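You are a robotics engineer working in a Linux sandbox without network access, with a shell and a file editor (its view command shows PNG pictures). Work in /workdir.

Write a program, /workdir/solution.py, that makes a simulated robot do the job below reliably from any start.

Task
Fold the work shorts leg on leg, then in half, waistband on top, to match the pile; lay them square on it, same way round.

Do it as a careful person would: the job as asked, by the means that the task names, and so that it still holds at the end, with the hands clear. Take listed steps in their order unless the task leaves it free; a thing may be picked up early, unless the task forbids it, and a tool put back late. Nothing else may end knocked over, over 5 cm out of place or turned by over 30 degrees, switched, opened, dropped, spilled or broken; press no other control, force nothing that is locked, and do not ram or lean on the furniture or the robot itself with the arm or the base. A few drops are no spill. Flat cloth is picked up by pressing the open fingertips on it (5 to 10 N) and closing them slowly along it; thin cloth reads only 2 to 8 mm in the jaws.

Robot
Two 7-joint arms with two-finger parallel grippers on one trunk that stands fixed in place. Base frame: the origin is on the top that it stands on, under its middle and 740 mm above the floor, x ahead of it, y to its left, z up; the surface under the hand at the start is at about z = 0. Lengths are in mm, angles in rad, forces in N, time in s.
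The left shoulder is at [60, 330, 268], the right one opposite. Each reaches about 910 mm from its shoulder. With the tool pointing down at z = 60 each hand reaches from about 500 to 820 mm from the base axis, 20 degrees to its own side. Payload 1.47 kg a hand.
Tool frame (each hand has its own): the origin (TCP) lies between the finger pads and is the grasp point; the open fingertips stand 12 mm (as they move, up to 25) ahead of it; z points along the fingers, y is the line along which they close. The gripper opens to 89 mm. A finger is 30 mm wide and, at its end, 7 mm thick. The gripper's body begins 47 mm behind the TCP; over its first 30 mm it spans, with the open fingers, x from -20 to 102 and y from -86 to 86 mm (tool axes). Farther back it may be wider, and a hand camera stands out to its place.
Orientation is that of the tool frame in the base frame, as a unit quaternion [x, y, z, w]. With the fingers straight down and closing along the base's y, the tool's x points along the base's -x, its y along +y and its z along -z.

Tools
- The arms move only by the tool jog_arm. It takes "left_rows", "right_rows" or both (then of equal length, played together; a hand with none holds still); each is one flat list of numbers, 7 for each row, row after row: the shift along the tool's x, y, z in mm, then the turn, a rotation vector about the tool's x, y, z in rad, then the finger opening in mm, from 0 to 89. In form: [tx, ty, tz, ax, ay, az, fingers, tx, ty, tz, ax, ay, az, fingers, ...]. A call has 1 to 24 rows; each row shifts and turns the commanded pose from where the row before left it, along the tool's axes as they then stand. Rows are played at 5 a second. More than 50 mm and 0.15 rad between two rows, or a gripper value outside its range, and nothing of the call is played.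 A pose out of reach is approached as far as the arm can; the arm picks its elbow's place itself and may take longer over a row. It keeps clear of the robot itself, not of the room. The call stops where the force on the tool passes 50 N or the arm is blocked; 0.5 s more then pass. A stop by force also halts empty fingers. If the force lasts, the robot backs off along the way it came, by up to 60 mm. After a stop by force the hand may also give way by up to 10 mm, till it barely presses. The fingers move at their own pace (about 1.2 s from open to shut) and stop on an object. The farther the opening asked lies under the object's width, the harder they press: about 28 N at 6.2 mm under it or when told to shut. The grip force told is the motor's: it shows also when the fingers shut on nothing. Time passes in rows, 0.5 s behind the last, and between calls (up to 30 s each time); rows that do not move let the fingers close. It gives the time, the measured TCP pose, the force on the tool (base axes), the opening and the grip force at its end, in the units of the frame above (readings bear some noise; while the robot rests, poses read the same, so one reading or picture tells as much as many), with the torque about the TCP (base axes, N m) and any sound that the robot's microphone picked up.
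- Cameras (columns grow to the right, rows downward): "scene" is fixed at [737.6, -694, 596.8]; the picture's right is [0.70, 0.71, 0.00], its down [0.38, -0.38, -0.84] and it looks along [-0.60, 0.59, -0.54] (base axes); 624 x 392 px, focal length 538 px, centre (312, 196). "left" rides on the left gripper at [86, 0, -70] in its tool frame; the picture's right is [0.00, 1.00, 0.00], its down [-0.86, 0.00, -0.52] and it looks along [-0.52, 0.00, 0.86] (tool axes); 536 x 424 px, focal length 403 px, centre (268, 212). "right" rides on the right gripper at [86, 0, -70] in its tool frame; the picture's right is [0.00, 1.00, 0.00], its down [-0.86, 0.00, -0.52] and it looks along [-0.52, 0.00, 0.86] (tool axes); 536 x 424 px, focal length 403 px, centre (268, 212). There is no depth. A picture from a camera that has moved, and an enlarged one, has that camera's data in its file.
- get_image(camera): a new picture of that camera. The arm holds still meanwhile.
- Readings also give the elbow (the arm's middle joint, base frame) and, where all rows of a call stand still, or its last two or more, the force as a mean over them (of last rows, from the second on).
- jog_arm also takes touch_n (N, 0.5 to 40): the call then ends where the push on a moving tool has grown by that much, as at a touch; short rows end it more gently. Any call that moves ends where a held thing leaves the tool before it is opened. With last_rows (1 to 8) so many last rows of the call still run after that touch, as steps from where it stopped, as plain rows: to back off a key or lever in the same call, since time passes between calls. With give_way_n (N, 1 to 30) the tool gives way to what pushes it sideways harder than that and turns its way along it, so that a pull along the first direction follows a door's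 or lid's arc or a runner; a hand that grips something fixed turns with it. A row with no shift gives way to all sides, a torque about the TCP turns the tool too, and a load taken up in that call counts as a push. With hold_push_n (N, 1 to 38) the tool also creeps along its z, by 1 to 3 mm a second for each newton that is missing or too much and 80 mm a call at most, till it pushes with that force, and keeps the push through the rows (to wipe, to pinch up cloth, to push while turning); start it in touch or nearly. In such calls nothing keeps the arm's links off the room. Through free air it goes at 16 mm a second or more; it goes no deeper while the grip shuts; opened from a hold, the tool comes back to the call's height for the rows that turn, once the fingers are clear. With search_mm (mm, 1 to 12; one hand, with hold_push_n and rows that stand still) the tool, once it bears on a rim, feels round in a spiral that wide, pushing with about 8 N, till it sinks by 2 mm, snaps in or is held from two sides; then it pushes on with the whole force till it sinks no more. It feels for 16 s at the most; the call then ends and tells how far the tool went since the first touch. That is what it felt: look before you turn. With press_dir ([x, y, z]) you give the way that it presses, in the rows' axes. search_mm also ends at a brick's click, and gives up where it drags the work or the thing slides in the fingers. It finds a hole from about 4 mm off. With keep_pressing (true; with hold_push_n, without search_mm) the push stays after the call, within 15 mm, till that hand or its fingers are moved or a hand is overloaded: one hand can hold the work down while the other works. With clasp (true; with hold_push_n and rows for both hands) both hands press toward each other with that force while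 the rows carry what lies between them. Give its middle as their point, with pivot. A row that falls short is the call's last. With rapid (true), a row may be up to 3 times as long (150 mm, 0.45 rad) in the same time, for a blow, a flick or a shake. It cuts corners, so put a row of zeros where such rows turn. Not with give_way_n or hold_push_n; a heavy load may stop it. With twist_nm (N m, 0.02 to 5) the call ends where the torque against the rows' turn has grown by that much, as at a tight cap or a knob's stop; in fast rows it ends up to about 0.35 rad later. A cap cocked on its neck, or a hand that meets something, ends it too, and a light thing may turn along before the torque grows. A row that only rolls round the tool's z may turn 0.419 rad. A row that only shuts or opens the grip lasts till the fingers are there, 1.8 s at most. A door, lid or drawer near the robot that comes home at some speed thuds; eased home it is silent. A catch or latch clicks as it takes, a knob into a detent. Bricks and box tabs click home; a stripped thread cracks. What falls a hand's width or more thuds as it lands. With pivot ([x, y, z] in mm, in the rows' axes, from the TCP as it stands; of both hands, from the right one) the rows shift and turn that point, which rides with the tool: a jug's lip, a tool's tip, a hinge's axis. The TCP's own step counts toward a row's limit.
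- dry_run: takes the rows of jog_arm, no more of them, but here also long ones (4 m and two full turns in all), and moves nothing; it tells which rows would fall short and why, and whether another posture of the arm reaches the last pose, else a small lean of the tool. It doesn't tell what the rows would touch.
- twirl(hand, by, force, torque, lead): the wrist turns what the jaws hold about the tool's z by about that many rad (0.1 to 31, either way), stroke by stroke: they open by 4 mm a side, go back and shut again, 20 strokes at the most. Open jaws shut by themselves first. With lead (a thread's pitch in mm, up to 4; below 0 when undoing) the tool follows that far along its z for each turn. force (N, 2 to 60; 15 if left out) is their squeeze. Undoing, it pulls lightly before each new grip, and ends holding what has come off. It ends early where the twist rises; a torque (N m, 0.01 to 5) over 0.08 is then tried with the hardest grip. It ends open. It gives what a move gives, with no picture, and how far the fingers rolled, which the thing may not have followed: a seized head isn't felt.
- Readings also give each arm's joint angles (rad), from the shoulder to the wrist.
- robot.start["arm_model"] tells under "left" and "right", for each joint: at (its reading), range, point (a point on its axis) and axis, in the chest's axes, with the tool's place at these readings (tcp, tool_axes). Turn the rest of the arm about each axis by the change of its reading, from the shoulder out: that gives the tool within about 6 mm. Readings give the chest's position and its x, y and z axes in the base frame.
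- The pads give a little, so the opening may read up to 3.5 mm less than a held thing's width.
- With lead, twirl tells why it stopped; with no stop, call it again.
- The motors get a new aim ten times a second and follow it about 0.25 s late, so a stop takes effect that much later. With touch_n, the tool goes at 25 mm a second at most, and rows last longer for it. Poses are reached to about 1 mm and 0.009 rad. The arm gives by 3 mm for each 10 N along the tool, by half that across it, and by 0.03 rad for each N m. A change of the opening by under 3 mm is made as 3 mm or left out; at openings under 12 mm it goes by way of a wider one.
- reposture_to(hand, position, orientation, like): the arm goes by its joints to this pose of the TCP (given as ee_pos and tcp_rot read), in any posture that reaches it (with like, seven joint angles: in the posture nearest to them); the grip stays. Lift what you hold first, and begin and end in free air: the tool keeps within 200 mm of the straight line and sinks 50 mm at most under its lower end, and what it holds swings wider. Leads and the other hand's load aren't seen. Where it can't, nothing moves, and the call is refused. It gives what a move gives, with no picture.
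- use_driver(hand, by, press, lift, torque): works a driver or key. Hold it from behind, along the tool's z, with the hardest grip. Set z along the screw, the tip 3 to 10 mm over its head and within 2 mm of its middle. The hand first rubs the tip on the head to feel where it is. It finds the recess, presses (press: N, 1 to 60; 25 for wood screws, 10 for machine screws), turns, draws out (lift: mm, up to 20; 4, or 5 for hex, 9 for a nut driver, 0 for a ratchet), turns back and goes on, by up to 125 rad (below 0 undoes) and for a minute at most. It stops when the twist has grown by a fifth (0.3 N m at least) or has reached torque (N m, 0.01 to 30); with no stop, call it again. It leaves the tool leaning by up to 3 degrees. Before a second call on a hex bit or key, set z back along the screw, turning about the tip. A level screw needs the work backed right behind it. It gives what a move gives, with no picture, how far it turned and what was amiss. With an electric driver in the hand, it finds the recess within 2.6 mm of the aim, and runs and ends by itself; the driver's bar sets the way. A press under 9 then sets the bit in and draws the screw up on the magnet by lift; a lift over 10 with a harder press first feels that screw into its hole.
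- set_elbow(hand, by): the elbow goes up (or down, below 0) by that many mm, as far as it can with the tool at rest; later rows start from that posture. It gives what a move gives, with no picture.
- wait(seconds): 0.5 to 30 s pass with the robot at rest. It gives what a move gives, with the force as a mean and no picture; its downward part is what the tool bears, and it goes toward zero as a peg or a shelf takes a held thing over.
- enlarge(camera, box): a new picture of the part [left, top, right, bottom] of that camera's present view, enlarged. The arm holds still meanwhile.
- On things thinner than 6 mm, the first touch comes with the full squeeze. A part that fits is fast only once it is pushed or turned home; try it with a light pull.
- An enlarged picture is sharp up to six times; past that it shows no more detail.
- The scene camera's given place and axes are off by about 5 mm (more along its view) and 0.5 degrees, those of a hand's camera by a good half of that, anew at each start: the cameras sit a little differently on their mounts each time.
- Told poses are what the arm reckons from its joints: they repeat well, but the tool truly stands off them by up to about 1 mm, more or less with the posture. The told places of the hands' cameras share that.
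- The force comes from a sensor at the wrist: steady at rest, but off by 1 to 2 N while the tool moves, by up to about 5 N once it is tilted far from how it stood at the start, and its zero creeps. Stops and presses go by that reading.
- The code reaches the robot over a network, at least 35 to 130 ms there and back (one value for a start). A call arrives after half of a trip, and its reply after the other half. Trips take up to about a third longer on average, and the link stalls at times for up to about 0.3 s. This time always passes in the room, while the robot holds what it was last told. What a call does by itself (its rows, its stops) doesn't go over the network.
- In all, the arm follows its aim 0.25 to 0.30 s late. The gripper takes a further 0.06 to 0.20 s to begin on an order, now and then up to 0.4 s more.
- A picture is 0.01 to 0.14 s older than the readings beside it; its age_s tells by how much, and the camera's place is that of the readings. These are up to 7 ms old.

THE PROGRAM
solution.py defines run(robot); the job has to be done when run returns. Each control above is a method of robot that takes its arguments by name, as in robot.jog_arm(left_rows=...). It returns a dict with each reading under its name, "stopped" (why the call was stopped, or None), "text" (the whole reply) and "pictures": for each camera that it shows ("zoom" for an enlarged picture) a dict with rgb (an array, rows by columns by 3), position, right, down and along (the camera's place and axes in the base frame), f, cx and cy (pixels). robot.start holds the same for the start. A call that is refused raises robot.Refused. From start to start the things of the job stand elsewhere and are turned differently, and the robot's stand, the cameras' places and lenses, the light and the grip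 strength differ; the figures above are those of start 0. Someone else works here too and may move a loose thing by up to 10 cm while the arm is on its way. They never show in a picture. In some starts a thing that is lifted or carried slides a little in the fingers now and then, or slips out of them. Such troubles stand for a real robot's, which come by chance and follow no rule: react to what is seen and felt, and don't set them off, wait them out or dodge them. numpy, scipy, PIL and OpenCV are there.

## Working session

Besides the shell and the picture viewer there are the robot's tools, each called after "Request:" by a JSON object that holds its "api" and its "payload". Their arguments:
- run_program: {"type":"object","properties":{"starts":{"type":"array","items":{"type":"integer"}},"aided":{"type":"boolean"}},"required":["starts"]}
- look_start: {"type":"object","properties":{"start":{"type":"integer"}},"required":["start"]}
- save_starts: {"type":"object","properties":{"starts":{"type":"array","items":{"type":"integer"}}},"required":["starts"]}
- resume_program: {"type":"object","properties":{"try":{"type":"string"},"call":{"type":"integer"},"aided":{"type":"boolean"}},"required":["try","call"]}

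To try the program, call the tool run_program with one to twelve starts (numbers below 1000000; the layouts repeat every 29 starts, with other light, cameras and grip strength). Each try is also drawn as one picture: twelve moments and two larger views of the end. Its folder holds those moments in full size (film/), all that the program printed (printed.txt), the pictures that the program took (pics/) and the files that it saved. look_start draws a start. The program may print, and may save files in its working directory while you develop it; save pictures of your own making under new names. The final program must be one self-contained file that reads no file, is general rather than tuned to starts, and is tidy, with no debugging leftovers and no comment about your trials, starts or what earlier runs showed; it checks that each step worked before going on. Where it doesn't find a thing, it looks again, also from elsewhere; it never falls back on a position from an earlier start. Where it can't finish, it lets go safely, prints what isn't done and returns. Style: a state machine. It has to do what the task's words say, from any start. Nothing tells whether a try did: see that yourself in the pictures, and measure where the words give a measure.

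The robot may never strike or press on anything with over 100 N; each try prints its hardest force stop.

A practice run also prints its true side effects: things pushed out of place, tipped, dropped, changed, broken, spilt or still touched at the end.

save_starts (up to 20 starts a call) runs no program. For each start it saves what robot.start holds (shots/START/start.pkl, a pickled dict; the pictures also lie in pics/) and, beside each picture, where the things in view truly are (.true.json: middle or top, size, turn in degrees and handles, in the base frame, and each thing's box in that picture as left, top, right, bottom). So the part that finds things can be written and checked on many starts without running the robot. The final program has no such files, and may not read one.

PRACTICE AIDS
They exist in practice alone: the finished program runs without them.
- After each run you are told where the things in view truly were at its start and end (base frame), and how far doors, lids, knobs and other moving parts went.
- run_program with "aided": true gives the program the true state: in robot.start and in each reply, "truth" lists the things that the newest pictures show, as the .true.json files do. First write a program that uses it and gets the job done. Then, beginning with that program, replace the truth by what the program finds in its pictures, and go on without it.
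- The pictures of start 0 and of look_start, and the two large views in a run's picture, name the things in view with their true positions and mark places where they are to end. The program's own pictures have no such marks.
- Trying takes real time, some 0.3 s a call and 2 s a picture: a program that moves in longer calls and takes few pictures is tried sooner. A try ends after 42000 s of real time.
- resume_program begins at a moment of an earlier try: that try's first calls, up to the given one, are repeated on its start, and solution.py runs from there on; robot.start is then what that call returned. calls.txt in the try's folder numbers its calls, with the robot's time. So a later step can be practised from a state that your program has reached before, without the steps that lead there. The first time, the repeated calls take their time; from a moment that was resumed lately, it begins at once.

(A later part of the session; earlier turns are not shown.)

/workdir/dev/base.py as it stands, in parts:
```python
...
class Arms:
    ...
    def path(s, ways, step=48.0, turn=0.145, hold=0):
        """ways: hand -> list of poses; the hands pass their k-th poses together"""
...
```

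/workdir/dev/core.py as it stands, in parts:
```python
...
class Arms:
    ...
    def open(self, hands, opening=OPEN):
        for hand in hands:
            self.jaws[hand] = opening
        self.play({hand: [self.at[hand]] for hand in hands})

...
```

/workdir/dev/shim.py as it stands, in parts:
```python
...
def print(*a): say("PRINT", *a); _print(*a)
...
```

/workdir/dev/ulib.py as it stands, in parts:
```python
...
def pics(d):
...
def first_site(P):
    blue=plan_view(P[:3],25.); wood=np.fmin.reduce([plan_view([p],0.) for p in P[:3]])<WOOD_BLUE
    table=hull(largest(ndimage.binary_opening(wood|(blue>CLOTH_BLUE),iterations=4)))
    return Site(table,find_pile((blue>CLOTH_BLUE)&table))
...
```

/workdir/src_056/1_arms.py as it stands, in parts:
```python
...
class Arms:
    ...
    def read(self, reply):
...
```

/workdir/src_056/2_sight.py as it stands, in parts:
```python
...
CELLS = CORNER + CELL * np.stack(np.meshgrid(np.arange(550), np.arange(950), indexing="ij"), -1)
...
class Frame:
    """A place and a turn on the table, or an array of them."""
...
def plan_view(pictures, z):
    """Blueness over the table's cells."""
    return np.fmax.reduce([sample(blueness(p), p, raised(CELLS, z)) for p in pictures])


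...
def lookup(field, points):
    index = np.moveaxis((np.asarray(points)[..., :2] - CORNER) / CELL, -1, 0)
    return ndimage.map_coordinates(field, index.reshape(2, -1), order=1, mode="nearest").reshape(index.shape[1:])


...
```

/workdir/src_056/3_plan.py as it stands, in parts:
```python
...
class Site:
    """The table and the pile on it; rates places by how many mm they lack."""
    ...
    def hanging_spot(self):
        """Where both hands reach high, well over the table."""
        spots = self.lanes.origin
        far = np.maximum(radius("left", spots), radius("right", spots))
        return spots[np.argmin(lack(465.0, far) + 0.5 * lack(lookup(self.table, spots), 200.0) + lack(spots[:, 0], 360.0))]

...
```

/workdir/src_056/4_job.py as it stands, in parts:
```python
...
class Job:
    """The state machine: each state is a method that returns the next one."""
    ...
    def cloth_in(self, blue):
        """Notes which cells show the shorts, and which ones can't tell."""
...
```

View /workdir/dev/a.png

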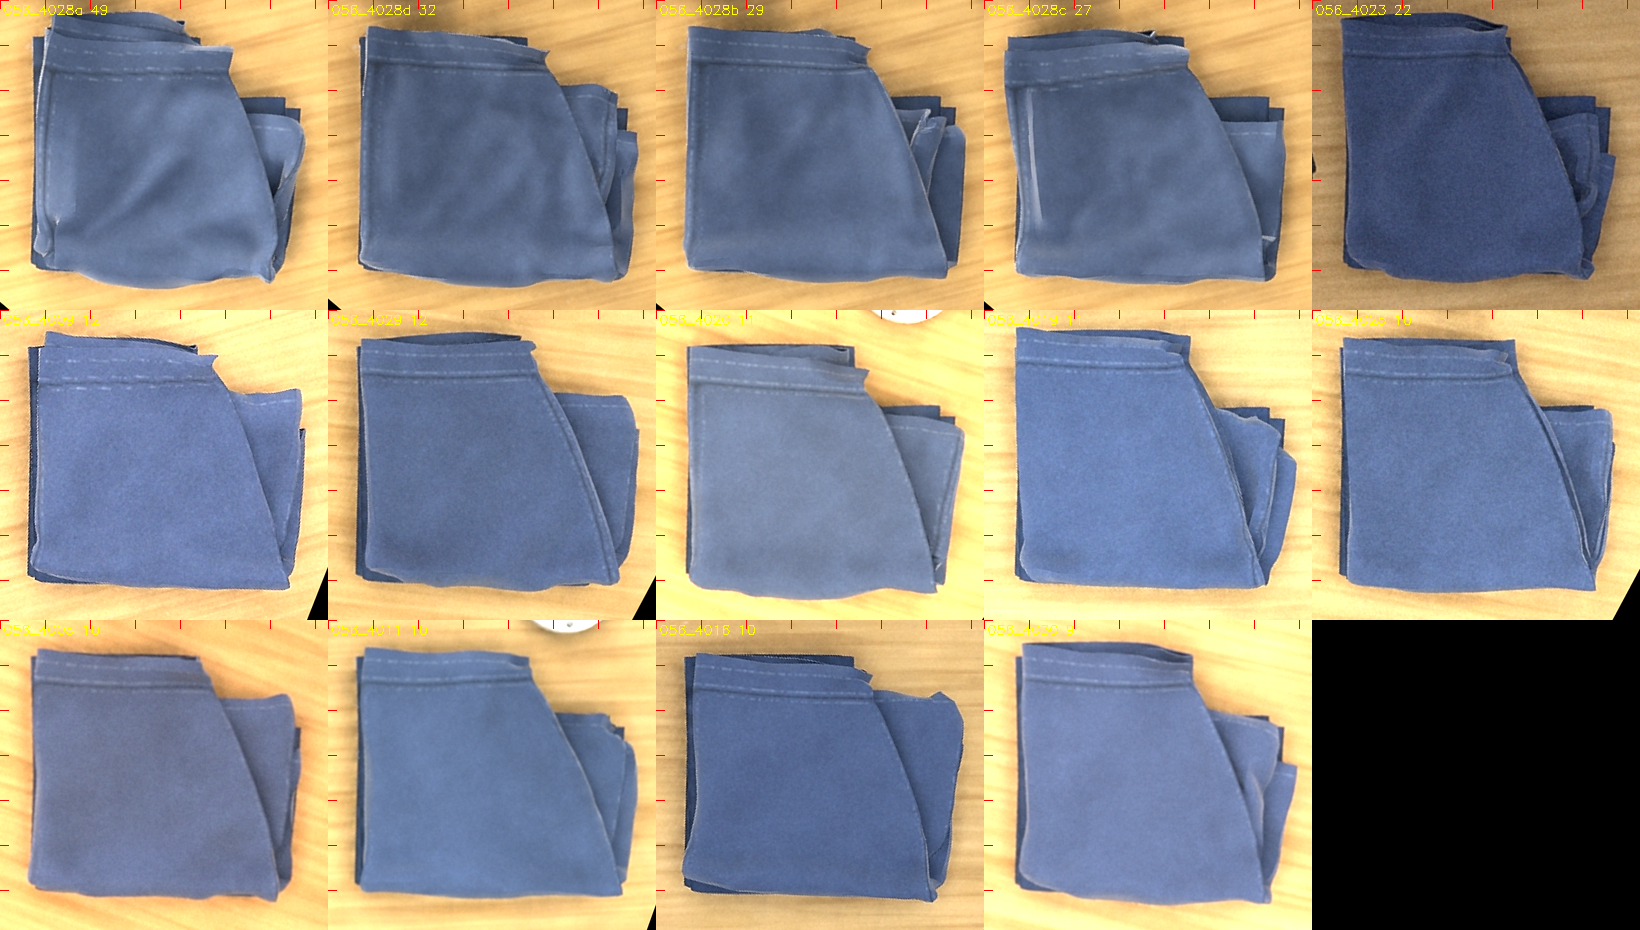

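View /workdir/runs/056_start4014/film.png

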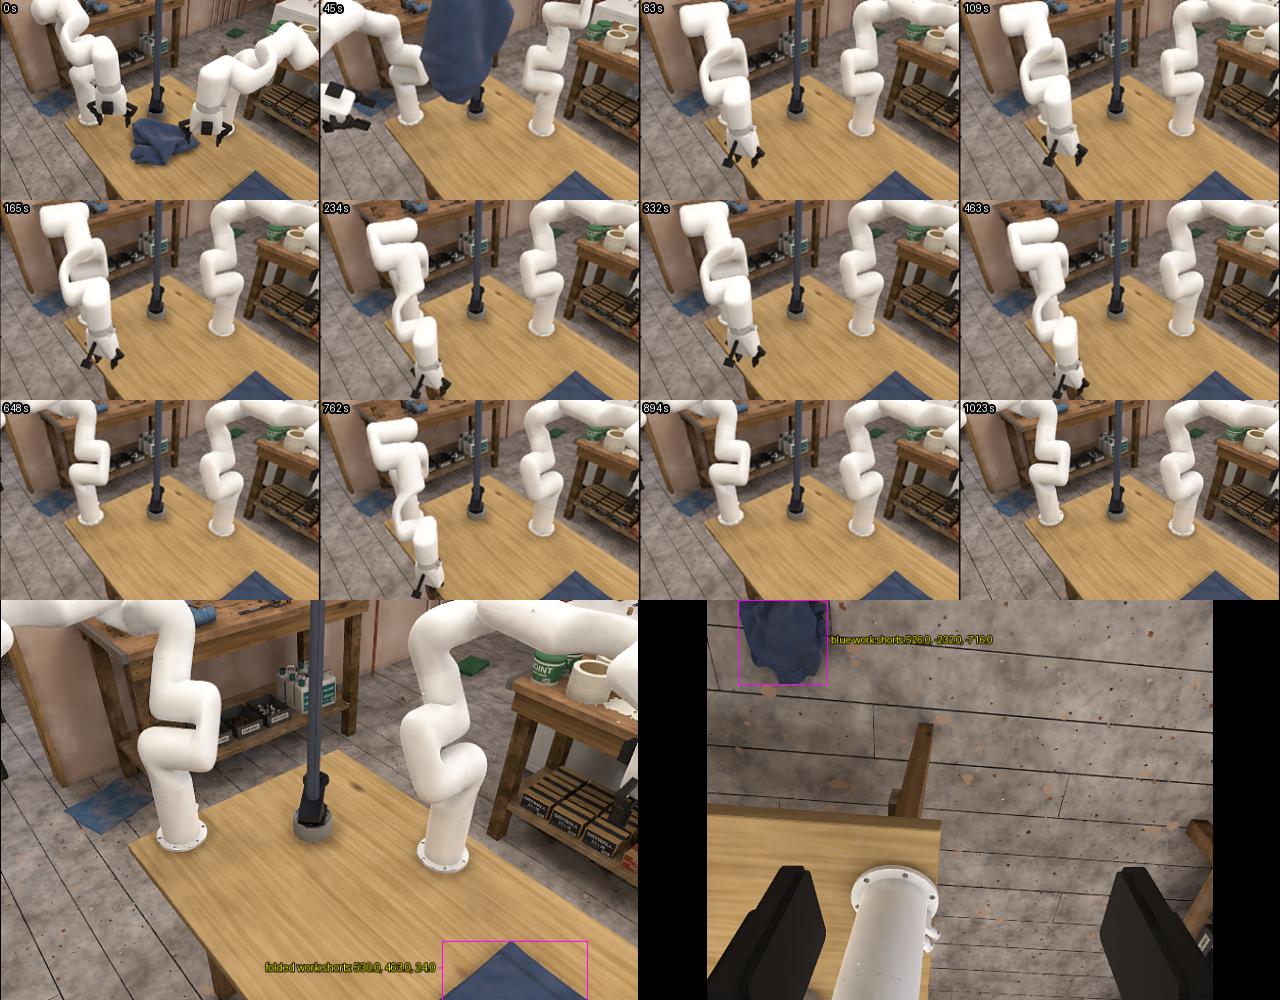

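```bash
cd /workdir && grep -n "class Site" -A62 src/3_plan.py; cat > dev/spots.py <<'E'
exec(open('/workdir/dev/ulib.py').read())
out={}
for d in sorted(glob.glob('/workdir/runs/05[456]_*')):
    d=os.path.basename(d); n=int(d[9:])%29
    if n in out: continue
    S=first_site(pics(d)[:3]); out[n]=(S.table>0,S.pile.origin,S.pile.turn)
pickle.dump(out,open('/workdir/dev/sites29.pkl','wb'))
for n in sorted(out):
    S=Site(out[n][0],Frame(*out[n][1:])); s=S.hanging_spot()
    print(n,np.round(s),'edge dist: spot %d, right %d, left %d'%tuple(lookup(S.table,np.array([s,s+(20,-125),s+(20,125)]))), 'pile %d'%lookup(S.off_pile,s[None])[0])
E
timeout 560 python3 dev/spots.py
```

```text
14:class Site:
15-    """The table and the pile on it; rates places by how many mm they lack."""
16-
17-    def __init__(self, table, pile):
18-        self.table, self.failed = depth_in(table), []
19-        self.set_pile(pile)
20-        spots = CELLS[::10, ::10][(self.table[::10, ::10] > 10.0) & (CELLS[::10, ::10, 0] > 40.0)]
21-        spots = spots[(radius("left", spots) < 850.0) & (radius("right", spots) < 850.0)]
22-        turns = np.radians(np.arange(0.0, 360.0, 10.0))
23-        self.lanes = Frame(np.repeat(spots, len(turns), 0), np.tile(turns, len(spots)))
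24-
25-    def set_pile(self, frame):
26-        self.pile = frame
27-        self.off_pile = -depth_in(filled(frame(*PIECE.T)) | filled(frame(*(PIECE + (16.0, -20.0)).T)))
28-
29-    def floor(self, points):
30-        """The height of what a hand may find under it there."""
31-        return np.where((abs(self.pile.local(points) - PILE_MIDDLE) < PILE_SIZE / 2 + 40.0).all(-1), PILE_TOP, 0.0)
32-
33-    def hand_cost(self, hand, points, farthest=700.0, nearest=205.0):
34-        far = radius(hand, points)
35-        return (lack(far, nearest) + lack(farthest, far) + lack(radius(other(hand), points), 210.0)
36-                + lack(norm(points), 135.0) + lack(points[..., 0], 70.0))
37-
38-    def pinch_cost(self, hand, points):
39-        off_pile = lookup(self.off_pile, points)
40-        return (self.hand_cost(hand, points) + lack(lookup(self.table, points), 25.0)
41-                + 0.7 * lack(abs(off_pile), 55.0) + 15.0 * (off_pile < 0.0))
42-
43-    def on_pile(self, points, margin=20.0):
44-        return np.minimum(lack(lookup(self.off_pile, points), margin), 60.0)
45-
46-    def cloth_cost(self, points):
47-        """For points all over the cloth, on the first axis."""
48-        robot = lack(np.minimum(radius("left", points), radius("right", points)), 95.0) + lack(norm(points), 80.0)
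49-        over = lack(lookup(self.table, points), 5.0)
50-        return robot.max(0) + 0.6 * over.mean(0) + lack(130.0, over.max(0)) + 3.0 * self.on_pile(points).mean(0)
51-
52-    @staticmethod
53-    def crossing(left, right):
54-        return 2.5 * lack(np.minimum(*(clearance(raised(left, z), raised(right, z)) for z in (30.0, 170.0))), 170.0)
55-
56-    def pair_cost(self, left, right):
57-        return self.pinch_cost("left", left) + self.pinch_cost("right", right) + self.crossing(left, right)
58-
59-    def choose(self, rough, fine):
60-        """The best lane: rough rates all of them, fine adds to that for the better ones."""
61-        cost = rough(self.lanes)
62-        for lane in self.failed:
63-            cost += 6.0 * ((norm(self.lanes.origin - lane.origin) < 45.0) & (abs(wrap(self.lanes.turn - lane.turn)) < 0.2))
64-        good = np.argsort(cost)[:2000]
65-        lanes = Frame(self.lanes.origin[good], self.lanes.turn[good])
66-        cost = cost[good] + fine(lanes)
67-        best = np.argmin(cost)
68-        return Frame(lanes.origin[best], lanes.turn[best]), cost[best]
69-
70-    def drag_cost(self, lanes, ends, run, rim):
71-        """The hands, at ends across the lane, draw the cloth with that rim along it to its origin."""
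72-        points = np.vstack([rim, (rim[::2] + rim.mean(0)) / 2])
73-        cost = self.cloth_cost(lanes(points[:, :1], points[:, 1:]))
74-        for hand, across in ends.items():
75-            end, start = lanes(0.0, across), lanes(-run, across)
76-            cost += (self.hand_cost(hand, end, 740.0) + self.hand_cost(hand, start, 800.0, 165.0)
0 [360. -20.] edge dist: spot 245, right 225, left 225 pile -21
1 [360. -20.] edge dist: spot 245, right 225, left 225 pile 161
2 [360.  20.] edge dist: spot 174, right 72, left 247 pile 234
3 [360. -20.] edge dist: spot 243, right 223, left 221 pile -35
4 [360.  20.] edge dist: spot 171, right 69, left 246 pile 262
5 [360. -20.] edge dist: spot 241, right 221, left 221 pile 100
6 [360.  20.] edge dist: spot 165, right 64, left 239 pile 180
7 [360.  20.] edge dist: spot 178, right 76, left 251 pile 199
8 [360. -20.] edge dist: spot 203, right 183, left 185 pile 100
9 [360. -20.] edge dist: spot 243, right 223, left 223 pile 89
10 [360.  20.] edge dist: spot 171, right 69, left 244 pile 243
11 [360. -20.] edge dist: spot 241, right 221, left 221 pile 185
12 [360.  20.] edge dist: spot 176, right 75, left 250 pile 279
13 [360. -20.] edge dist: spot 249, right 229, left 229 pile 301
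14 [360.  20.] edge dist: spot 172, right 71, left 246 pile 238
15 [360. -20.] edge dist: spot 247, right 227, left 226 pile 172
16 [360. -20.] edge dist: spot 245, right 225, left 225 pile 134
17 [360. -20.] edge dist: spot 245, right 225, left 225 pile 283
18 [360. -20.] edge dist: spot 245, right 223, left 225 pile 165
19 [360. -20.] edge dist: spot 247, right 227, left 227 pile 271
20 [360. -20.] edge dist: spot 247, right 227, left 227 pile 107
21 [360. -20.] edge dist: spot 245, right 225, left 225 pile 273
22 [360.   0.] edge dist: spot 200, right 99, left 274 pile 230
23 [360. -20.] edge dist: spot 193, right 173, left 173 pile 252
24 [360.  20.] edge dist: spot 213, right 113, left 286 pile 175
25 [360. -20.] edge dist: spot 249, right 229, left 229 pile -44
26 [360. -20.] edge dist: spot 247, right 227, left 225 pile -36
27 [360. -20.] edge dist: spot 247, right 227, left 227 pile 205
28 [360.  20.] edge dist: spot 168, right 68, left 240 pile 241
```

```bash
cd /workdir; ls runs/056_start4014 runs/056_start4014/film; cat dev/shim.py | head -80
```

```text
runs/056_start4014:
calls.txt
film
film.png
pics
printed.txt
solution.py

runs/056_start4014/film:
00_0s.png
01_45s.png
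02_83s.png
03_109s.png
04_165s.png
05_234s.png
06_332s.png
07_463s.png
08_648s.png
09_762s.png
10_894s.png
11_1023s.png


# ================= development shim
import pickle, time, traceback
T0 = time.time()
LOG = []
def say(*a):
    with open("say.txt", "a") as f: f.write(" ".join(map(str, a)) + "\n")
def I(v): return np.round(np.asarray(v, float)).astype(int).tolist()
def S(v): return ",".join(map(str, I(v)))
class Spy:
    def __init__(s, r): s.r = r; s.start = r.start; s.Refused = r.Refused; s.tag = ""; s.truth = r.start.get("truth"); s.n = 0; s.last = r.start; s.fmax = 0
    def __getattr__(s, name):
        f = getattr(s.r, name)
        def call(**kw):
            s.n += 1
            r = f(**kw)
            if "left_ee_pos" in r:
                for h in HANDS:
                    a, b = s.last[h + "_width"], r[h + "_width"]
                    if a < 20 and b < a - 1.3: say(f"   ~{h[0]} #{s.n} w{a}>{b} z{r[h+'_ee_pos'][2]:.0f}")
                s.last = r
            if r.get("truth"): s.truth = r["truth"]
            if name == "reposture_to": say(" ! reposture", kw["hand"], s.n, np.round(r[kw["hand"] + "_joint angles"], 1).tolist())
            if name == "jog_arm":
                for h in HANDS:
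                    q = r[h + "_joint angles"]; wound = abs(q[0] + SIDE[h] * bearing(h, r[h + "_ee_pos"])) > 1.4
                    if wound and not s.__dict__.get("w" + h): say(" ! wound", h, s.n, S(r[h + "_ee_pos"]), np.round(q, 1).tolist())
                    s.__dict__["w" + h] = wound
            if name in ("get_image", "enlarge"):
                p = list(r["pictures"].values())[0]
                t = [x for x in r.get("truth") or [] if x["name"].startswith("blue")]
                LOG.append(dict(tag=s.tag, pic=p, truth=t[0] if t else None, all=r.get("truth"), call=s.n))
                pickle.dump(LOG, open("log.pkl", "wb"))
            elif name == "jog_arm":
                if r["stopped"] and "touch_n" not in kw: say(" ! stop", s.tag, s.n, r["stopped"][:110])
                if "out of reach" in r["text"]: say(" ! short", s.tag, s.n, [l for l in r["text"].split("\n") if "out of reach" in l][0].replace("hand out of reach, approached as far as the arm can", "")[:120], *[S(r[h + "_ee_pos"]) for h in HANDS])
            return r
        return call
    def show(s, tag):
        L = s.last
        say(f"{tag} #{s.n} t{L['clock']:.0f}", *[f"{h[0]}{S(L[h+'_ee_pos'])} w{L[h+'_width']} g{L[h+'_gripper_force']:.0f} F{norm(np.array(L[h+'_wrist_force'])):.0f}" for h in HANDS if L[h+'_width'] < 30])
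    def keys(s):
        T = [t for t in s.truth or [] if t["name"].startswith("blue")]
        if not T or "own_corners" not in T[0]: return {}
        return dict(zip(["Oa", "Ob", "Wb", "Wa", "N"], np.array(T[0]["own_corners"] + [T[0]["neck"]])))
    def near(s, p):
        k = s.keys(); p = np.asarray(p)
        return " ".join(f"{n}:{d}" for d, n in sorted((int(norm(v[:len(p)] - p)), n) for n, v in k.items())[:2])
def hook(cls, name, before=None, after=None):
    f = getattr(cls, name)
    def g(self, *a, **k):
        if before: before(self, *a, **k)
        r = f(self, *a, **k)
        if after: after(self, r, *a, **k)
        return r
    g.__name__ = name
    setattr(cls, name, g)
def state_hook(name):
    def b(j): j.robot.tag = name; j.robot.show(name.upper())
    hook(Job, name, b)
for n in STATES: state_hook(n)
_print = print
def print(*a): say("PRINT", *a); _print(*a)
def note(**k): LOG[-1].setdefault("notes", {}).update(k); pickle.dump(LOG, open("log.pkl", "wb"))
def scene(h, tag):
    old = h.robot.tag; h.robot.tag = tag; h.robot.get_image(camera="scene"); h.robot.tag = old
hook(Hands, "pinch", lambda h, g, *a, **k: say("  pinch", *[f"{n[0]}{S(p)} {h.robot.near(p)}" for n, p in g.items()]), lambda h, *a, **k: h.robot.show("  shut"))
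hook(Hands, "find_low_corner", None, lambda h, r, holder, *a: say("  corner", None if r is None else f"{S(r)} {h.robot.near(r)} L{norm(h.at[holder][:3]-r):.0f}", "held", h.robot.near(h.at[holder][:3])))
hook(Hands, "grab", None, lambda h, *a: h.robot.show("  grab"))
hook(Hands, "tighten", None, lambda h, *a: say(f"  taut {norm(h.span()):.0f} T{h.tension():.1f}"))
hook(Hands, "lay", lambda h, lane, *a, **k: say(f"  lay {S(lane.origin)} {np.degrees(lane.turn):.0f}"))
hook(Hands, "let_go", lambda h: h.robot.show("  laid"))
def seen(j, *a):
    T = [t for t in j.robot.truth or [] if t["name"].startswith("blue")]
    say("  seen", T and T[0].get("lies_open"), *[n + S(v) for n, v in j.robot.keys().items()])
    note(shorts=np.packbits(j.shorts), unknown=np.packbits(j.unknown), lane=(j.lane.origin, j.lane.turn), pile=(j.site.pile.origin, j.site.pile.turn))
hook(Job, "view", None, seen)
hook(Job, "survey", None, lambda j, r: note(table=np.packbits(j.site.table > 0), pile=(j.site.pile.origin, j.site.pile.turn)))
def run(robot):
```

```bash
cd /workdir && sed -n 76,150p src/3_plan.py; sed -n 80,110p dev/shim.py; cat dev/x3.py | head -50; cat dev/xall.py; cat dev/sum.sh
```

```text
            cost += (self.hand_cost(hand, end, 740.0) + self.hand_cost(hand, start, 800.0, 165.0)
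                     + self.hand_cost(hand, (start + end) / 2, 790.0, 185.0)
                     + lack(lookup(self.table, end), 20.0) + 0.5 * self.floor(end))
        return cost

    def hem_lane(self, span):
        """Where to draw the shorts down by their hems, away from the robot; the waist stays within reach."""
        ends = {hand: SIDE[hand] * span / 2 for hand in HANDS}
        rim = outline(np.array([(0, -span / 2), (0, span / 2), (-170, 270), (-HEM_TRAIL, WAIST), (-HEM_TRAIL, -WAIST),
                                (-170, -270)]), 70.0)

        def grips(lanes):
            return [lanes(-HEM_TRAIL, SIDE[hand] * (WAIST - 25.0)) for hand in HANDS]

        def rough(lanes):
            return (self.drag_cost(lanes, ends, HEM_RUN, rim)
                    + sum(lack(lookup(self.table, lanes(0.0, ends[hand])), 55.0) for hand in HANDS)
                    + sum(self.on_pile(lanes(-HEM_TRAIL, across), 40.0) for across in (-WAIST, 0.0, WAIST))
                    + sum(lack(radius(hand, lanes(-HEM_RUN, across)), 135.0)
                          for hand in HANDS for across in (-95.0, 0.0, 95.0))
                    + 1.5 * sum(self.pinch_cost(hand, p) for hand, p in zip(HANDS, grips(lanes))))

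        def fine(lanes):
            return (sum(self.crossing(*(lanes(along, ends[hand]) for hand in HANDS)) for along in (0.0, -HEM_RUN))
                    + self.crossing(*grips(lanes)) + 8.0 * abs(wrap(lanes.turn)))

        return self.choose(rough, fine)[0]

    def waist_lane(self):
        """Where to draw the shorts down by their waist, toward the robot; their centre seam stays within reach."""
        ends = {hand: -SIDE[hand] * (WAIST - 15.0) for hand in HANDS}
        side = np.column_stack([INSET - PATTERN[1:-2, 1], PATTERN[1:-2, 0]])
        rim = outline(np.vstack([side, side[::-1] * (1, -1)]), 90.0)

        onward = {hand: self.legs_lane(hand)[1] for hand in HANDS}

        def seam_cost(lanes, crossing):
            waist, hems = lanes(INSET - SEAM_INSET, 0.0), lanes(2 * INSET - LENGTH, 0.0)
            return np.minimum(*(onward[hand] + 1.5 * (self.pinch_cost("left", left) + self.pinch_cost("right", right))
                                + (self.crossing(left, right) if crossing else 0.0)
                                for hand, left, right in (("left", waist, hems), ("right", hems, waist))))

        def rough(lanes):
            corners = [self.on_pile(lanes(INSET, side * WAIST), 35.0) for side in (1, -1)]
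            seam = sum(self.on_pile(lanes(INSET - down, 0.0), margin)
                       for down, margin in ((SEAM_INSET, 30.0), (CROTCH, 35.0), (LENGTH - INSET, 70.0)))
            in_view = 4.0 * seam + np.minimum(*corners) + 0.4 * np.maximum(*corners)
            return self.drag_cost(lanes, ends, WAIST_RUN, rim) + seam_cost(lanes, False) + in_view

        def fine(lanes):
            return (sum(self.crossing(*(lanes(along, ends[hand]) for hand in HANDS)) for along in (0.0, -WAIST_RUN))
                    + seam_cost(lanes, True) - seam_cost(lanes, False) + 8.0 * abs(wrap(lanes.turn - np.pi)))

        return self.choose(rough, fine)[0]

    def legs_lane(self, waist_hand):
        """Where to draw the shorts down from their seam; the waist lies on the lane's right."""
        reach = LENGTH / 2 - INSET
        ends = {waist_hand: SEAM_INSET - LENGTH / 2, other(waist_hand): reach}
        rim = outline(np.column_stack([-PATTERN[:, 0], PATTERN[:, 1] - LENGTH / 2]), 90.0)

        def grips(lanes, finger=0.0):
            return [lanes(IN_JAWS - FOLD_GRIPS[hand], FOLD - LENGTH / 2 + finger) for hand in HANDS]

        def rough(lanes):
            return (self.drag_cost(lanes, ends, HEM + 20.0, rim)
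                    + sum(self.hand_cost(hand, lanes(35.0, ends[hand]), 760.0) for hand in HANDS)
                    + lack(lookup(self.table, lanes(-HEM, reach)), -20.0)
                    + sum(0.2 * self.on_pile(lanes(-out, -LENGTH / 2)) for out in (0.0, 50.0, 100.0))
                    + 0.2 * self.on_pile(lanes(-HEM, LENGTH / 2))
                    + sum(1.5 * self.pinch_cost(hand, p) for hand, p in zip(HANDS, grips(lanes)))
                    + sum(3.0 * self.on_pile(p, 32.0) for finger in (-44.0, 44.0) for p in grips(lanes, finger))
                    + 60.0 * lack(np.sin(lanes.turn + np.pi), -0.1))

        def fine(lanes):
def run(robot):
    job = Job(Spy(robot))
    try: DEV(job)
    except Exception: say(traceback.format_exc()[-900:])
    job.robot.show("END"); say(f"real {time.time()-T0:.0f}")
# air rehearsal of all lays, 75 mm higher than in earnest
def DEV(job):
    job.survey(); h, site, R = job.hands, job.site, job.robot
    site.floor = lambda p: 60.0 + 0 * norm(np.asarray(p)[..., :2])
    Hands.touch = lambda self, s: None
    _play = Hands.play
    Hands.play = lambda self, p, jaws=None, hold_push_n=0, **k: _play(self, p, jaws, **k)
    Hands.sweep = lambda self, s: None
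    Hands.confirm_hold = lambda self, s: None
    Hands.tighten = lambda self, *a: None
    Hands.let_go = lambda self: self.rise()
    def tr(name, f):
        R.tag = name
        try: f()
        except (Setback, R.Refused) as e: say("FAIL", name, e); h.rise()
    L = site.hem_lane(540.0)
    def hems():
        h.travel({s: carrying(s, raised(site.hanging_spot() + (20.0, SIDE[s] * 270), 540.0), SIDE[s] * QUARTER) for s in HANDS})
        h.lay(L, {s: SIDE[s] * 270 for s in HANDS}, LENGTH - 28.0, HEM_RUN, lead=180.0)
    tr("hems", hems)
    W = site.waist_lane()
    def waist():
        h.take(job.share_out(L(-270, 176), L(-270, -176)), W, {s: -SIDE[s] * WAIST for s in HANDS}, WAIST_RUN, CORNER_PINCH)
        h.lift(480.0, 0.7 * (L(-100, 0) - h.middle()))
        h.lay(W, {s: -SIDE[s] * 180 for s in HANDS}, LENGTH - INSET, WAIST_RUN)
    tr("waist", waist)
    global open_slit, find_legs, follow_slit
    job.waist = Frame(W(30, 0), W.turn + QUARTER); rows = np.linspace((0, 25, 275), (0, 100, 440), 40); open_slit = lambda *a: rows; follow_slit = lambda p, w, f, e: e.copy()
    tr("legs", job.fold_legs)
    find_legs = lambda a, b, g: (g, 0, 290)
    job.view = lambda *a: None; job.follow_pile = lambda b: None
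    tr("halve", job.halve)
    job.flaws = ["rehearsal"]; tr("finish", job.finish)
class Late(Exception): pass
def guard(j):
    if j.robot.last["clock"] - j.robot.start["clock"] > LIMIT: raise Late()
LIMIT = 900
hook(Hands, 'sweep', lambda h, o: len(o) == 1 and min(o.values()) == 0 and h.robot.tag != 'pick' and say('  AGAIN', *o))
for n in ("survey", "pick", "hang", "take_hems"): hook(Job, n, guard)
def DEV(job):
    JOB.append(job)
    try: job.run()
    except Late: say("LATE")
hook(Hands, "let_go", lambda h: scene(h, "down"))
def held(h, *a):
    if h.robot.tag in ("fold_legs", "halve", "lay_by_waist"):
        old = h.robot.tag; h.robot.tag = "held"
        for c in ("scene",) + (HANDS if old != "lay_by_waist" else ()): h.robot.get_image(camera=c)
        h.robot.tag = old
hook(Hands, "tighten", None, held)
def spy(name, show):
    f = globals()[name]
    def g(*a, **k):
        r = f(*a, **k); say("  " + name, show(r)); return r
    globals()[name] = g
spy("find_waist", lambda r: f"{r[1]:.0f}")
spy("find_slit", lambda r: f"c{r[0,2]:.0f} h{r[-1,2]:.0f} w{r[-min(8,len(r)),1]:.0f}" if len(r) else "-")
spy("find_legs", lambda r: (note(legs=(r[0].origin, r[0].turn)), f"{r[1]:.0f} O{r[2]:.0f}")[1])
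spy("band_shows", lambda r: "".join("01"[int(v)] for v in r))
def top(j, *a):
    scene(j.hands, "pat"); T = [t for t in j.robot.truth or [] if t["name"].startswith("blue")]
    if T: say("  top", T[0]["top_z"])
hook(Job, "check", top)
def fin(j, r):
    note(pile=(j.site.pile.origin, j.site.pile.turn))
    p = dict(LOG[-1]["pic"]); p.update({k: np.array(p[k], float) for k in ("position", "right", "down", "along")})
    u = project(p, raised(j.site.pile([-30, 330, 330, -30], [-30, -30, 300, 300]), 45.0)); c = u.mean(0); w = max(np.ptp(u[:, 0]), np.ptp(u[:, 1]) * 536 / 424) / 2
    hand = min(HANDS, key=lambda h: norm(j.hands.at[h][:3] - p["position"])); j.robot.tag = "zoom"
    j.robot.enlarge(camera=hand, box=[int(max(c[0] - w, 0)), int(max(c[1] - w * 424 / 536, 0)), int(min(c[0] + w, 535)), int(min(c[1] + w * 424 / 536, 423))])
    say("  final", *[n + S([*j.site.pile.local(v), v[2]]) for n, v in j.robot.keys().items()])
def looked(h, r, *a):
    if h.robot.tag == "check": fin(JOB[0], r)
hook(Hands, "look", None, looked)
JOB = []
for d in runs/$1_*; do echo "== ${d#runs/}"; python3 - $d <<'P'
import sys,re
o=''
for l in open(sys.argv[1]+'/say.txt'):
    l=l.strip()
    if re.match(r'(! wound|! reposture|real|laid|grab)',l) or 'held thing left' in l: continue
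    if re.match(r'[A-Z_]{3,} #',l): o+=('\n' if l[:3] in('LAY','FOL','HAL','SUR','END') else ' ')+' '.join(l.split()[:3]); continue
    if l.startswith('seen'): l=' '.join(l.split()[:2])
    if l.startswith('shut'): l='w'+'/'.join(re.findall(r' w([\d.]+)',l))
    if l.startswith('corner'): l='c '+' '.join(l.split()[2:3]+l.split()[4:5])
    if l.startswith('pinch'): l='p '+' '.join(re.findall(r'[lr]-?\d+,-?\d+ \w+:\d+',l))
    o+='; '+l.replace('find_','')[:130]
print(o.strip())
P
done
```

```bash
cd /workdir; sed -n 150,200p src/3_plan.py; cat dev/reh.sh; grep -h "cloth left" runs/04[8]_*/printed.txt runs/05[1456]_*/printed.txt | grep -v "^pick" | sort | uniq -c
```

```text
        def fine(lanes):
            return self.crossing(*grips(lanes)) + sum(
                self.crossing(*(lanes(along, ends[hand]) for hand in HANDS)) for along in (0.0, -HEM))

        return self.choose(rough, fine)

    def hanging_spot(self):
        """Where both hands reach high, well over the table."""
        spots = self.lanes.origin
        far = np.maximum(radius("left", spots), radius("right", spots))
        return spots[np.argmin(lack(465.0, far) + 0.5 * lack(lookup(self.table, spots), 200.0) + lack(spots[:, 0], 360.0))]

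    def head_for(self, hand, stations):
        """The hand's head at the first of the stations that both hands pass, with the jaws square to their span."""
        def cost(head):
            total = 0.0
            for at in stations:
                now = head + course(at) - course(stations[0])
                camera = at[hand] + 100.0 * unit(now)
                total += (400.0 * lack(2.75, abs(now - bearing(hand, at[hand]))) + lack(norm(camera), 150.0)
                          + lack(radius(hand, camera), 190.0) + 0.5 * lack(norm(camera - at[other(hand)]), 220.0)
                          + lack(640.0, radius(hand, at[hand])) * lack(np.cos(now - bearing(hand, at[hand])), 0.3))
            return total + 3.0 * abs(head - SIDE[hand] * QUARTER)

        return min(course(stations[0]) + np.pi * np.arange(-2, 2), key=cost)

    def passing_place(self, middle, half):
        """The place nearest to middle at which both hands, half to either side of it, have room."""
        shifts = np.stack(np.meshgrid(*[np.arange(-150.0, 151.0, 25.0)] * 2), -1).reshape(-1, 2)
        left, right = middle + shifts + half, middle + shifts - half
        cost = self.hand_cost("left", left, 760.0) + self.hand_cost("right", right, 760.0) + self.crossing(left, right)
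        return middle + shifts[np.argmin(cost + 0.3 * norm(shifts))]


def course(at):
    """The bearing from the right hand to the left one."""
    return QUARTER + wrap(angle_of(at["left"][:2] - at["right"][:2]) - QUARTER)
for d in runs/$1_*; do echo "== ${d#runs/}: $(grep -E "^  (lay|pinch)" $d/say.txt | sed -E 's/ (Oa|Ob|Wa|Wb|N):[0-9]+//g; s/^ +//; s/pinch/p/' | tr '\n' ';')";  grep -E "^( ! (short|stop)|FAIL|Trace|.*Error)" $d/say.txt | sed -E 's/row [0-9]+ \(//; s/the arm (would )?//' | cut -c1-200; done
      9 hang: the cloth left the left hand
      9 hang: the cloth left the right hand
      1 lay_by_waist: the cloth left the left hand
      5 lay_by_waist: the cloth left the right hand
```

```bash
cd /workdir && cat > dev/drops.py <<'E'
exec(open('/workdir/dev/ulib.py').read())
import re
ims=[]
for d in sorted(glob.glob('/workdir/runs/038_*')+glob.glob('/workdir/runs/048_*')+glob.glob('/workdir/runs/05[1456]_*')):
    C=[l.split() for l in open(d+'/calls.txt')]; s=''.join({'jog_arm':'j','wait':'w','get_image':'g','reposture_to':'r'}[c[3]] for c in C); T=[float(c[1]) for c in C]
    M=[m for m in re.finditer(r'w[jr]{2,7}gg[jr]{1,3}g',s)]
    if not M: continue
    d=os.path.basename(d); P=pics(d); S=first_site(P)
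    for m in M[:1 if '4014' in d else 9]:
        g=[p for p in P if m.start()<p['n']<=m.end()]
        j=Job.__new__(Job); j.site=S; j.cloth_in(plan_view(g,25.))
        last=[p for p in P if p['n']<=m.start()][-1]
        c=CELLS[j.shorts].mean(0) if j.shorts.any() else np.zeros(2)
        print(d,'L%d'%(int(d[9:])%29),'call',m.start(),'lastpic',last['cam'],'level' if last['along'][2]>-.7 else 'top',s[last['n']:m.start()],np.round(np.diff(T[last['n']-1:m.start()]),1)[-7:],'landed',np.round(c),'edge %d'%lookup(S.table,c[None])[0])
E
timeout 570 python3 dev/drops.py
```

```text
038_start290 L0 call 226 lastpic right top jjwjjwjjjjjjgjg [1.4 1.2 1.3 5.4 0.  5.9 0. ] landed [ 391. -198.] edge 213
038_start290 L0 call 511 lastpic right level j [1.7] landed [0. 0.] edge 224Traceback (most recent call last):
  File "/workdir/dev/drops.py", line 11, in <module>
    j=Job.__new__(Job); j.site=S; j.cloth_in(plan_view(g,25.))
                                             ~~~~~~~~~^^^^^^^
  File "<string>", line 393, in plan_view
ValueError: zero-size array to reduction operation fmax which has no identity
```

```bash
cd /workdir && python3 - <<'E'
s=open('dev/drops.py').read()
s=s.replace("S=first_site(P)\n","S=first_site(P); G=[k+1 for k,c in enumerate(s) if c=='g']\n    if len(G)!=len(P): print(d,'count',len(G),len(P)); continue\n    for p,n in zip(P,G): p['n']=n\n")
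s=s.replace("s[last['n']:m.start()]","s[last['n']:m.start()][-12:]")
open('dev/drops.py','w').write(s)
E
timeout 570 python3 dev/drops.py
```

```text
038_start290 L0 call 226 lastpic right top  [] landed [422. 246.] edge 156
038_start290 L0 call 511 lastpic left level jjjjjj [3.2 3.  5.6 5.4 1.8 1.7] landed [415. 167.] edge 189
038_start290 L0 call 657 lastpic right level jjwjjwjjjjjj [1.1 6.2 1.6 1.6 1.8 1.4 2. ] landed [ 361. -372.] edge 244
038_start315 L25 call 101 lastpic left top  [] landed [ 390. -197.] edge 210
038_start316 L26 call 162 lastpic right top  [] landed [422. 261.] edge 137
038_start316 L26 call 267 lastpic right top  [] landed [425. 256.] edge 142
038_start316 L26 call 663 lastpic left top  [] landed [472. 221.] edge 131
051_start2000 L28 call 100 lastpic left top  [] landed [346. 120.] edge 248
051_start2000 L28 call 210 lastpic left top  [] landed [315.  28.] edge 205
051_start2000 L28 call 348 lastpic left top rjjjjj [1.9 4.1 1.2 3.3 9.6 2.6] landed [355.  11.] edge 165
051_start2013 L12 call 187 lastpic left top  [] landed [345. 127.] edge 252
051_start2013 L12 call 290 lastpic left top  [] landed [384.  30.] edge 157
051_start2013 L12 call 578 lastpic left top  [] landed [313.  40.] edge 215
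051_start2013 L12 call 684 lastpic left top  [] landed [397. 160.] edge 239
051_start2013 L12 call 857 lastpic left top  [] landed [387.  71.] edge 184
055_start3022 L6 call 248 lastpic left top  [] landed [327.  85.] edge 234
055_start3023 L7 call 114 lastpic right level jjjjjjjj [3.  5.6 5.4 1.9 1.8 5.3 0.8] landed [330. -14.] edge 175
055_start3026 L10 call 27 lastpic right level jjjjjj [3.1 2.9 5.6 5.3 1.8 1.2] landed [363. -76.] edge 102
056_start4009 L7 call 67 lastpic left top  [] landed [339. 430.] edge 235
056_start4014 L12 call 26 lastpic right level jjjjjj [2.7 2.9 5.6 5.4 1.8 1.3] landed [ 457. -145.] edge -6
056_start4028 L26 call 546 lastpic left level jjjjjj [2.8 3.  5.6 5.4 1.9 1.5] landed [464. 134.] edge 141
```

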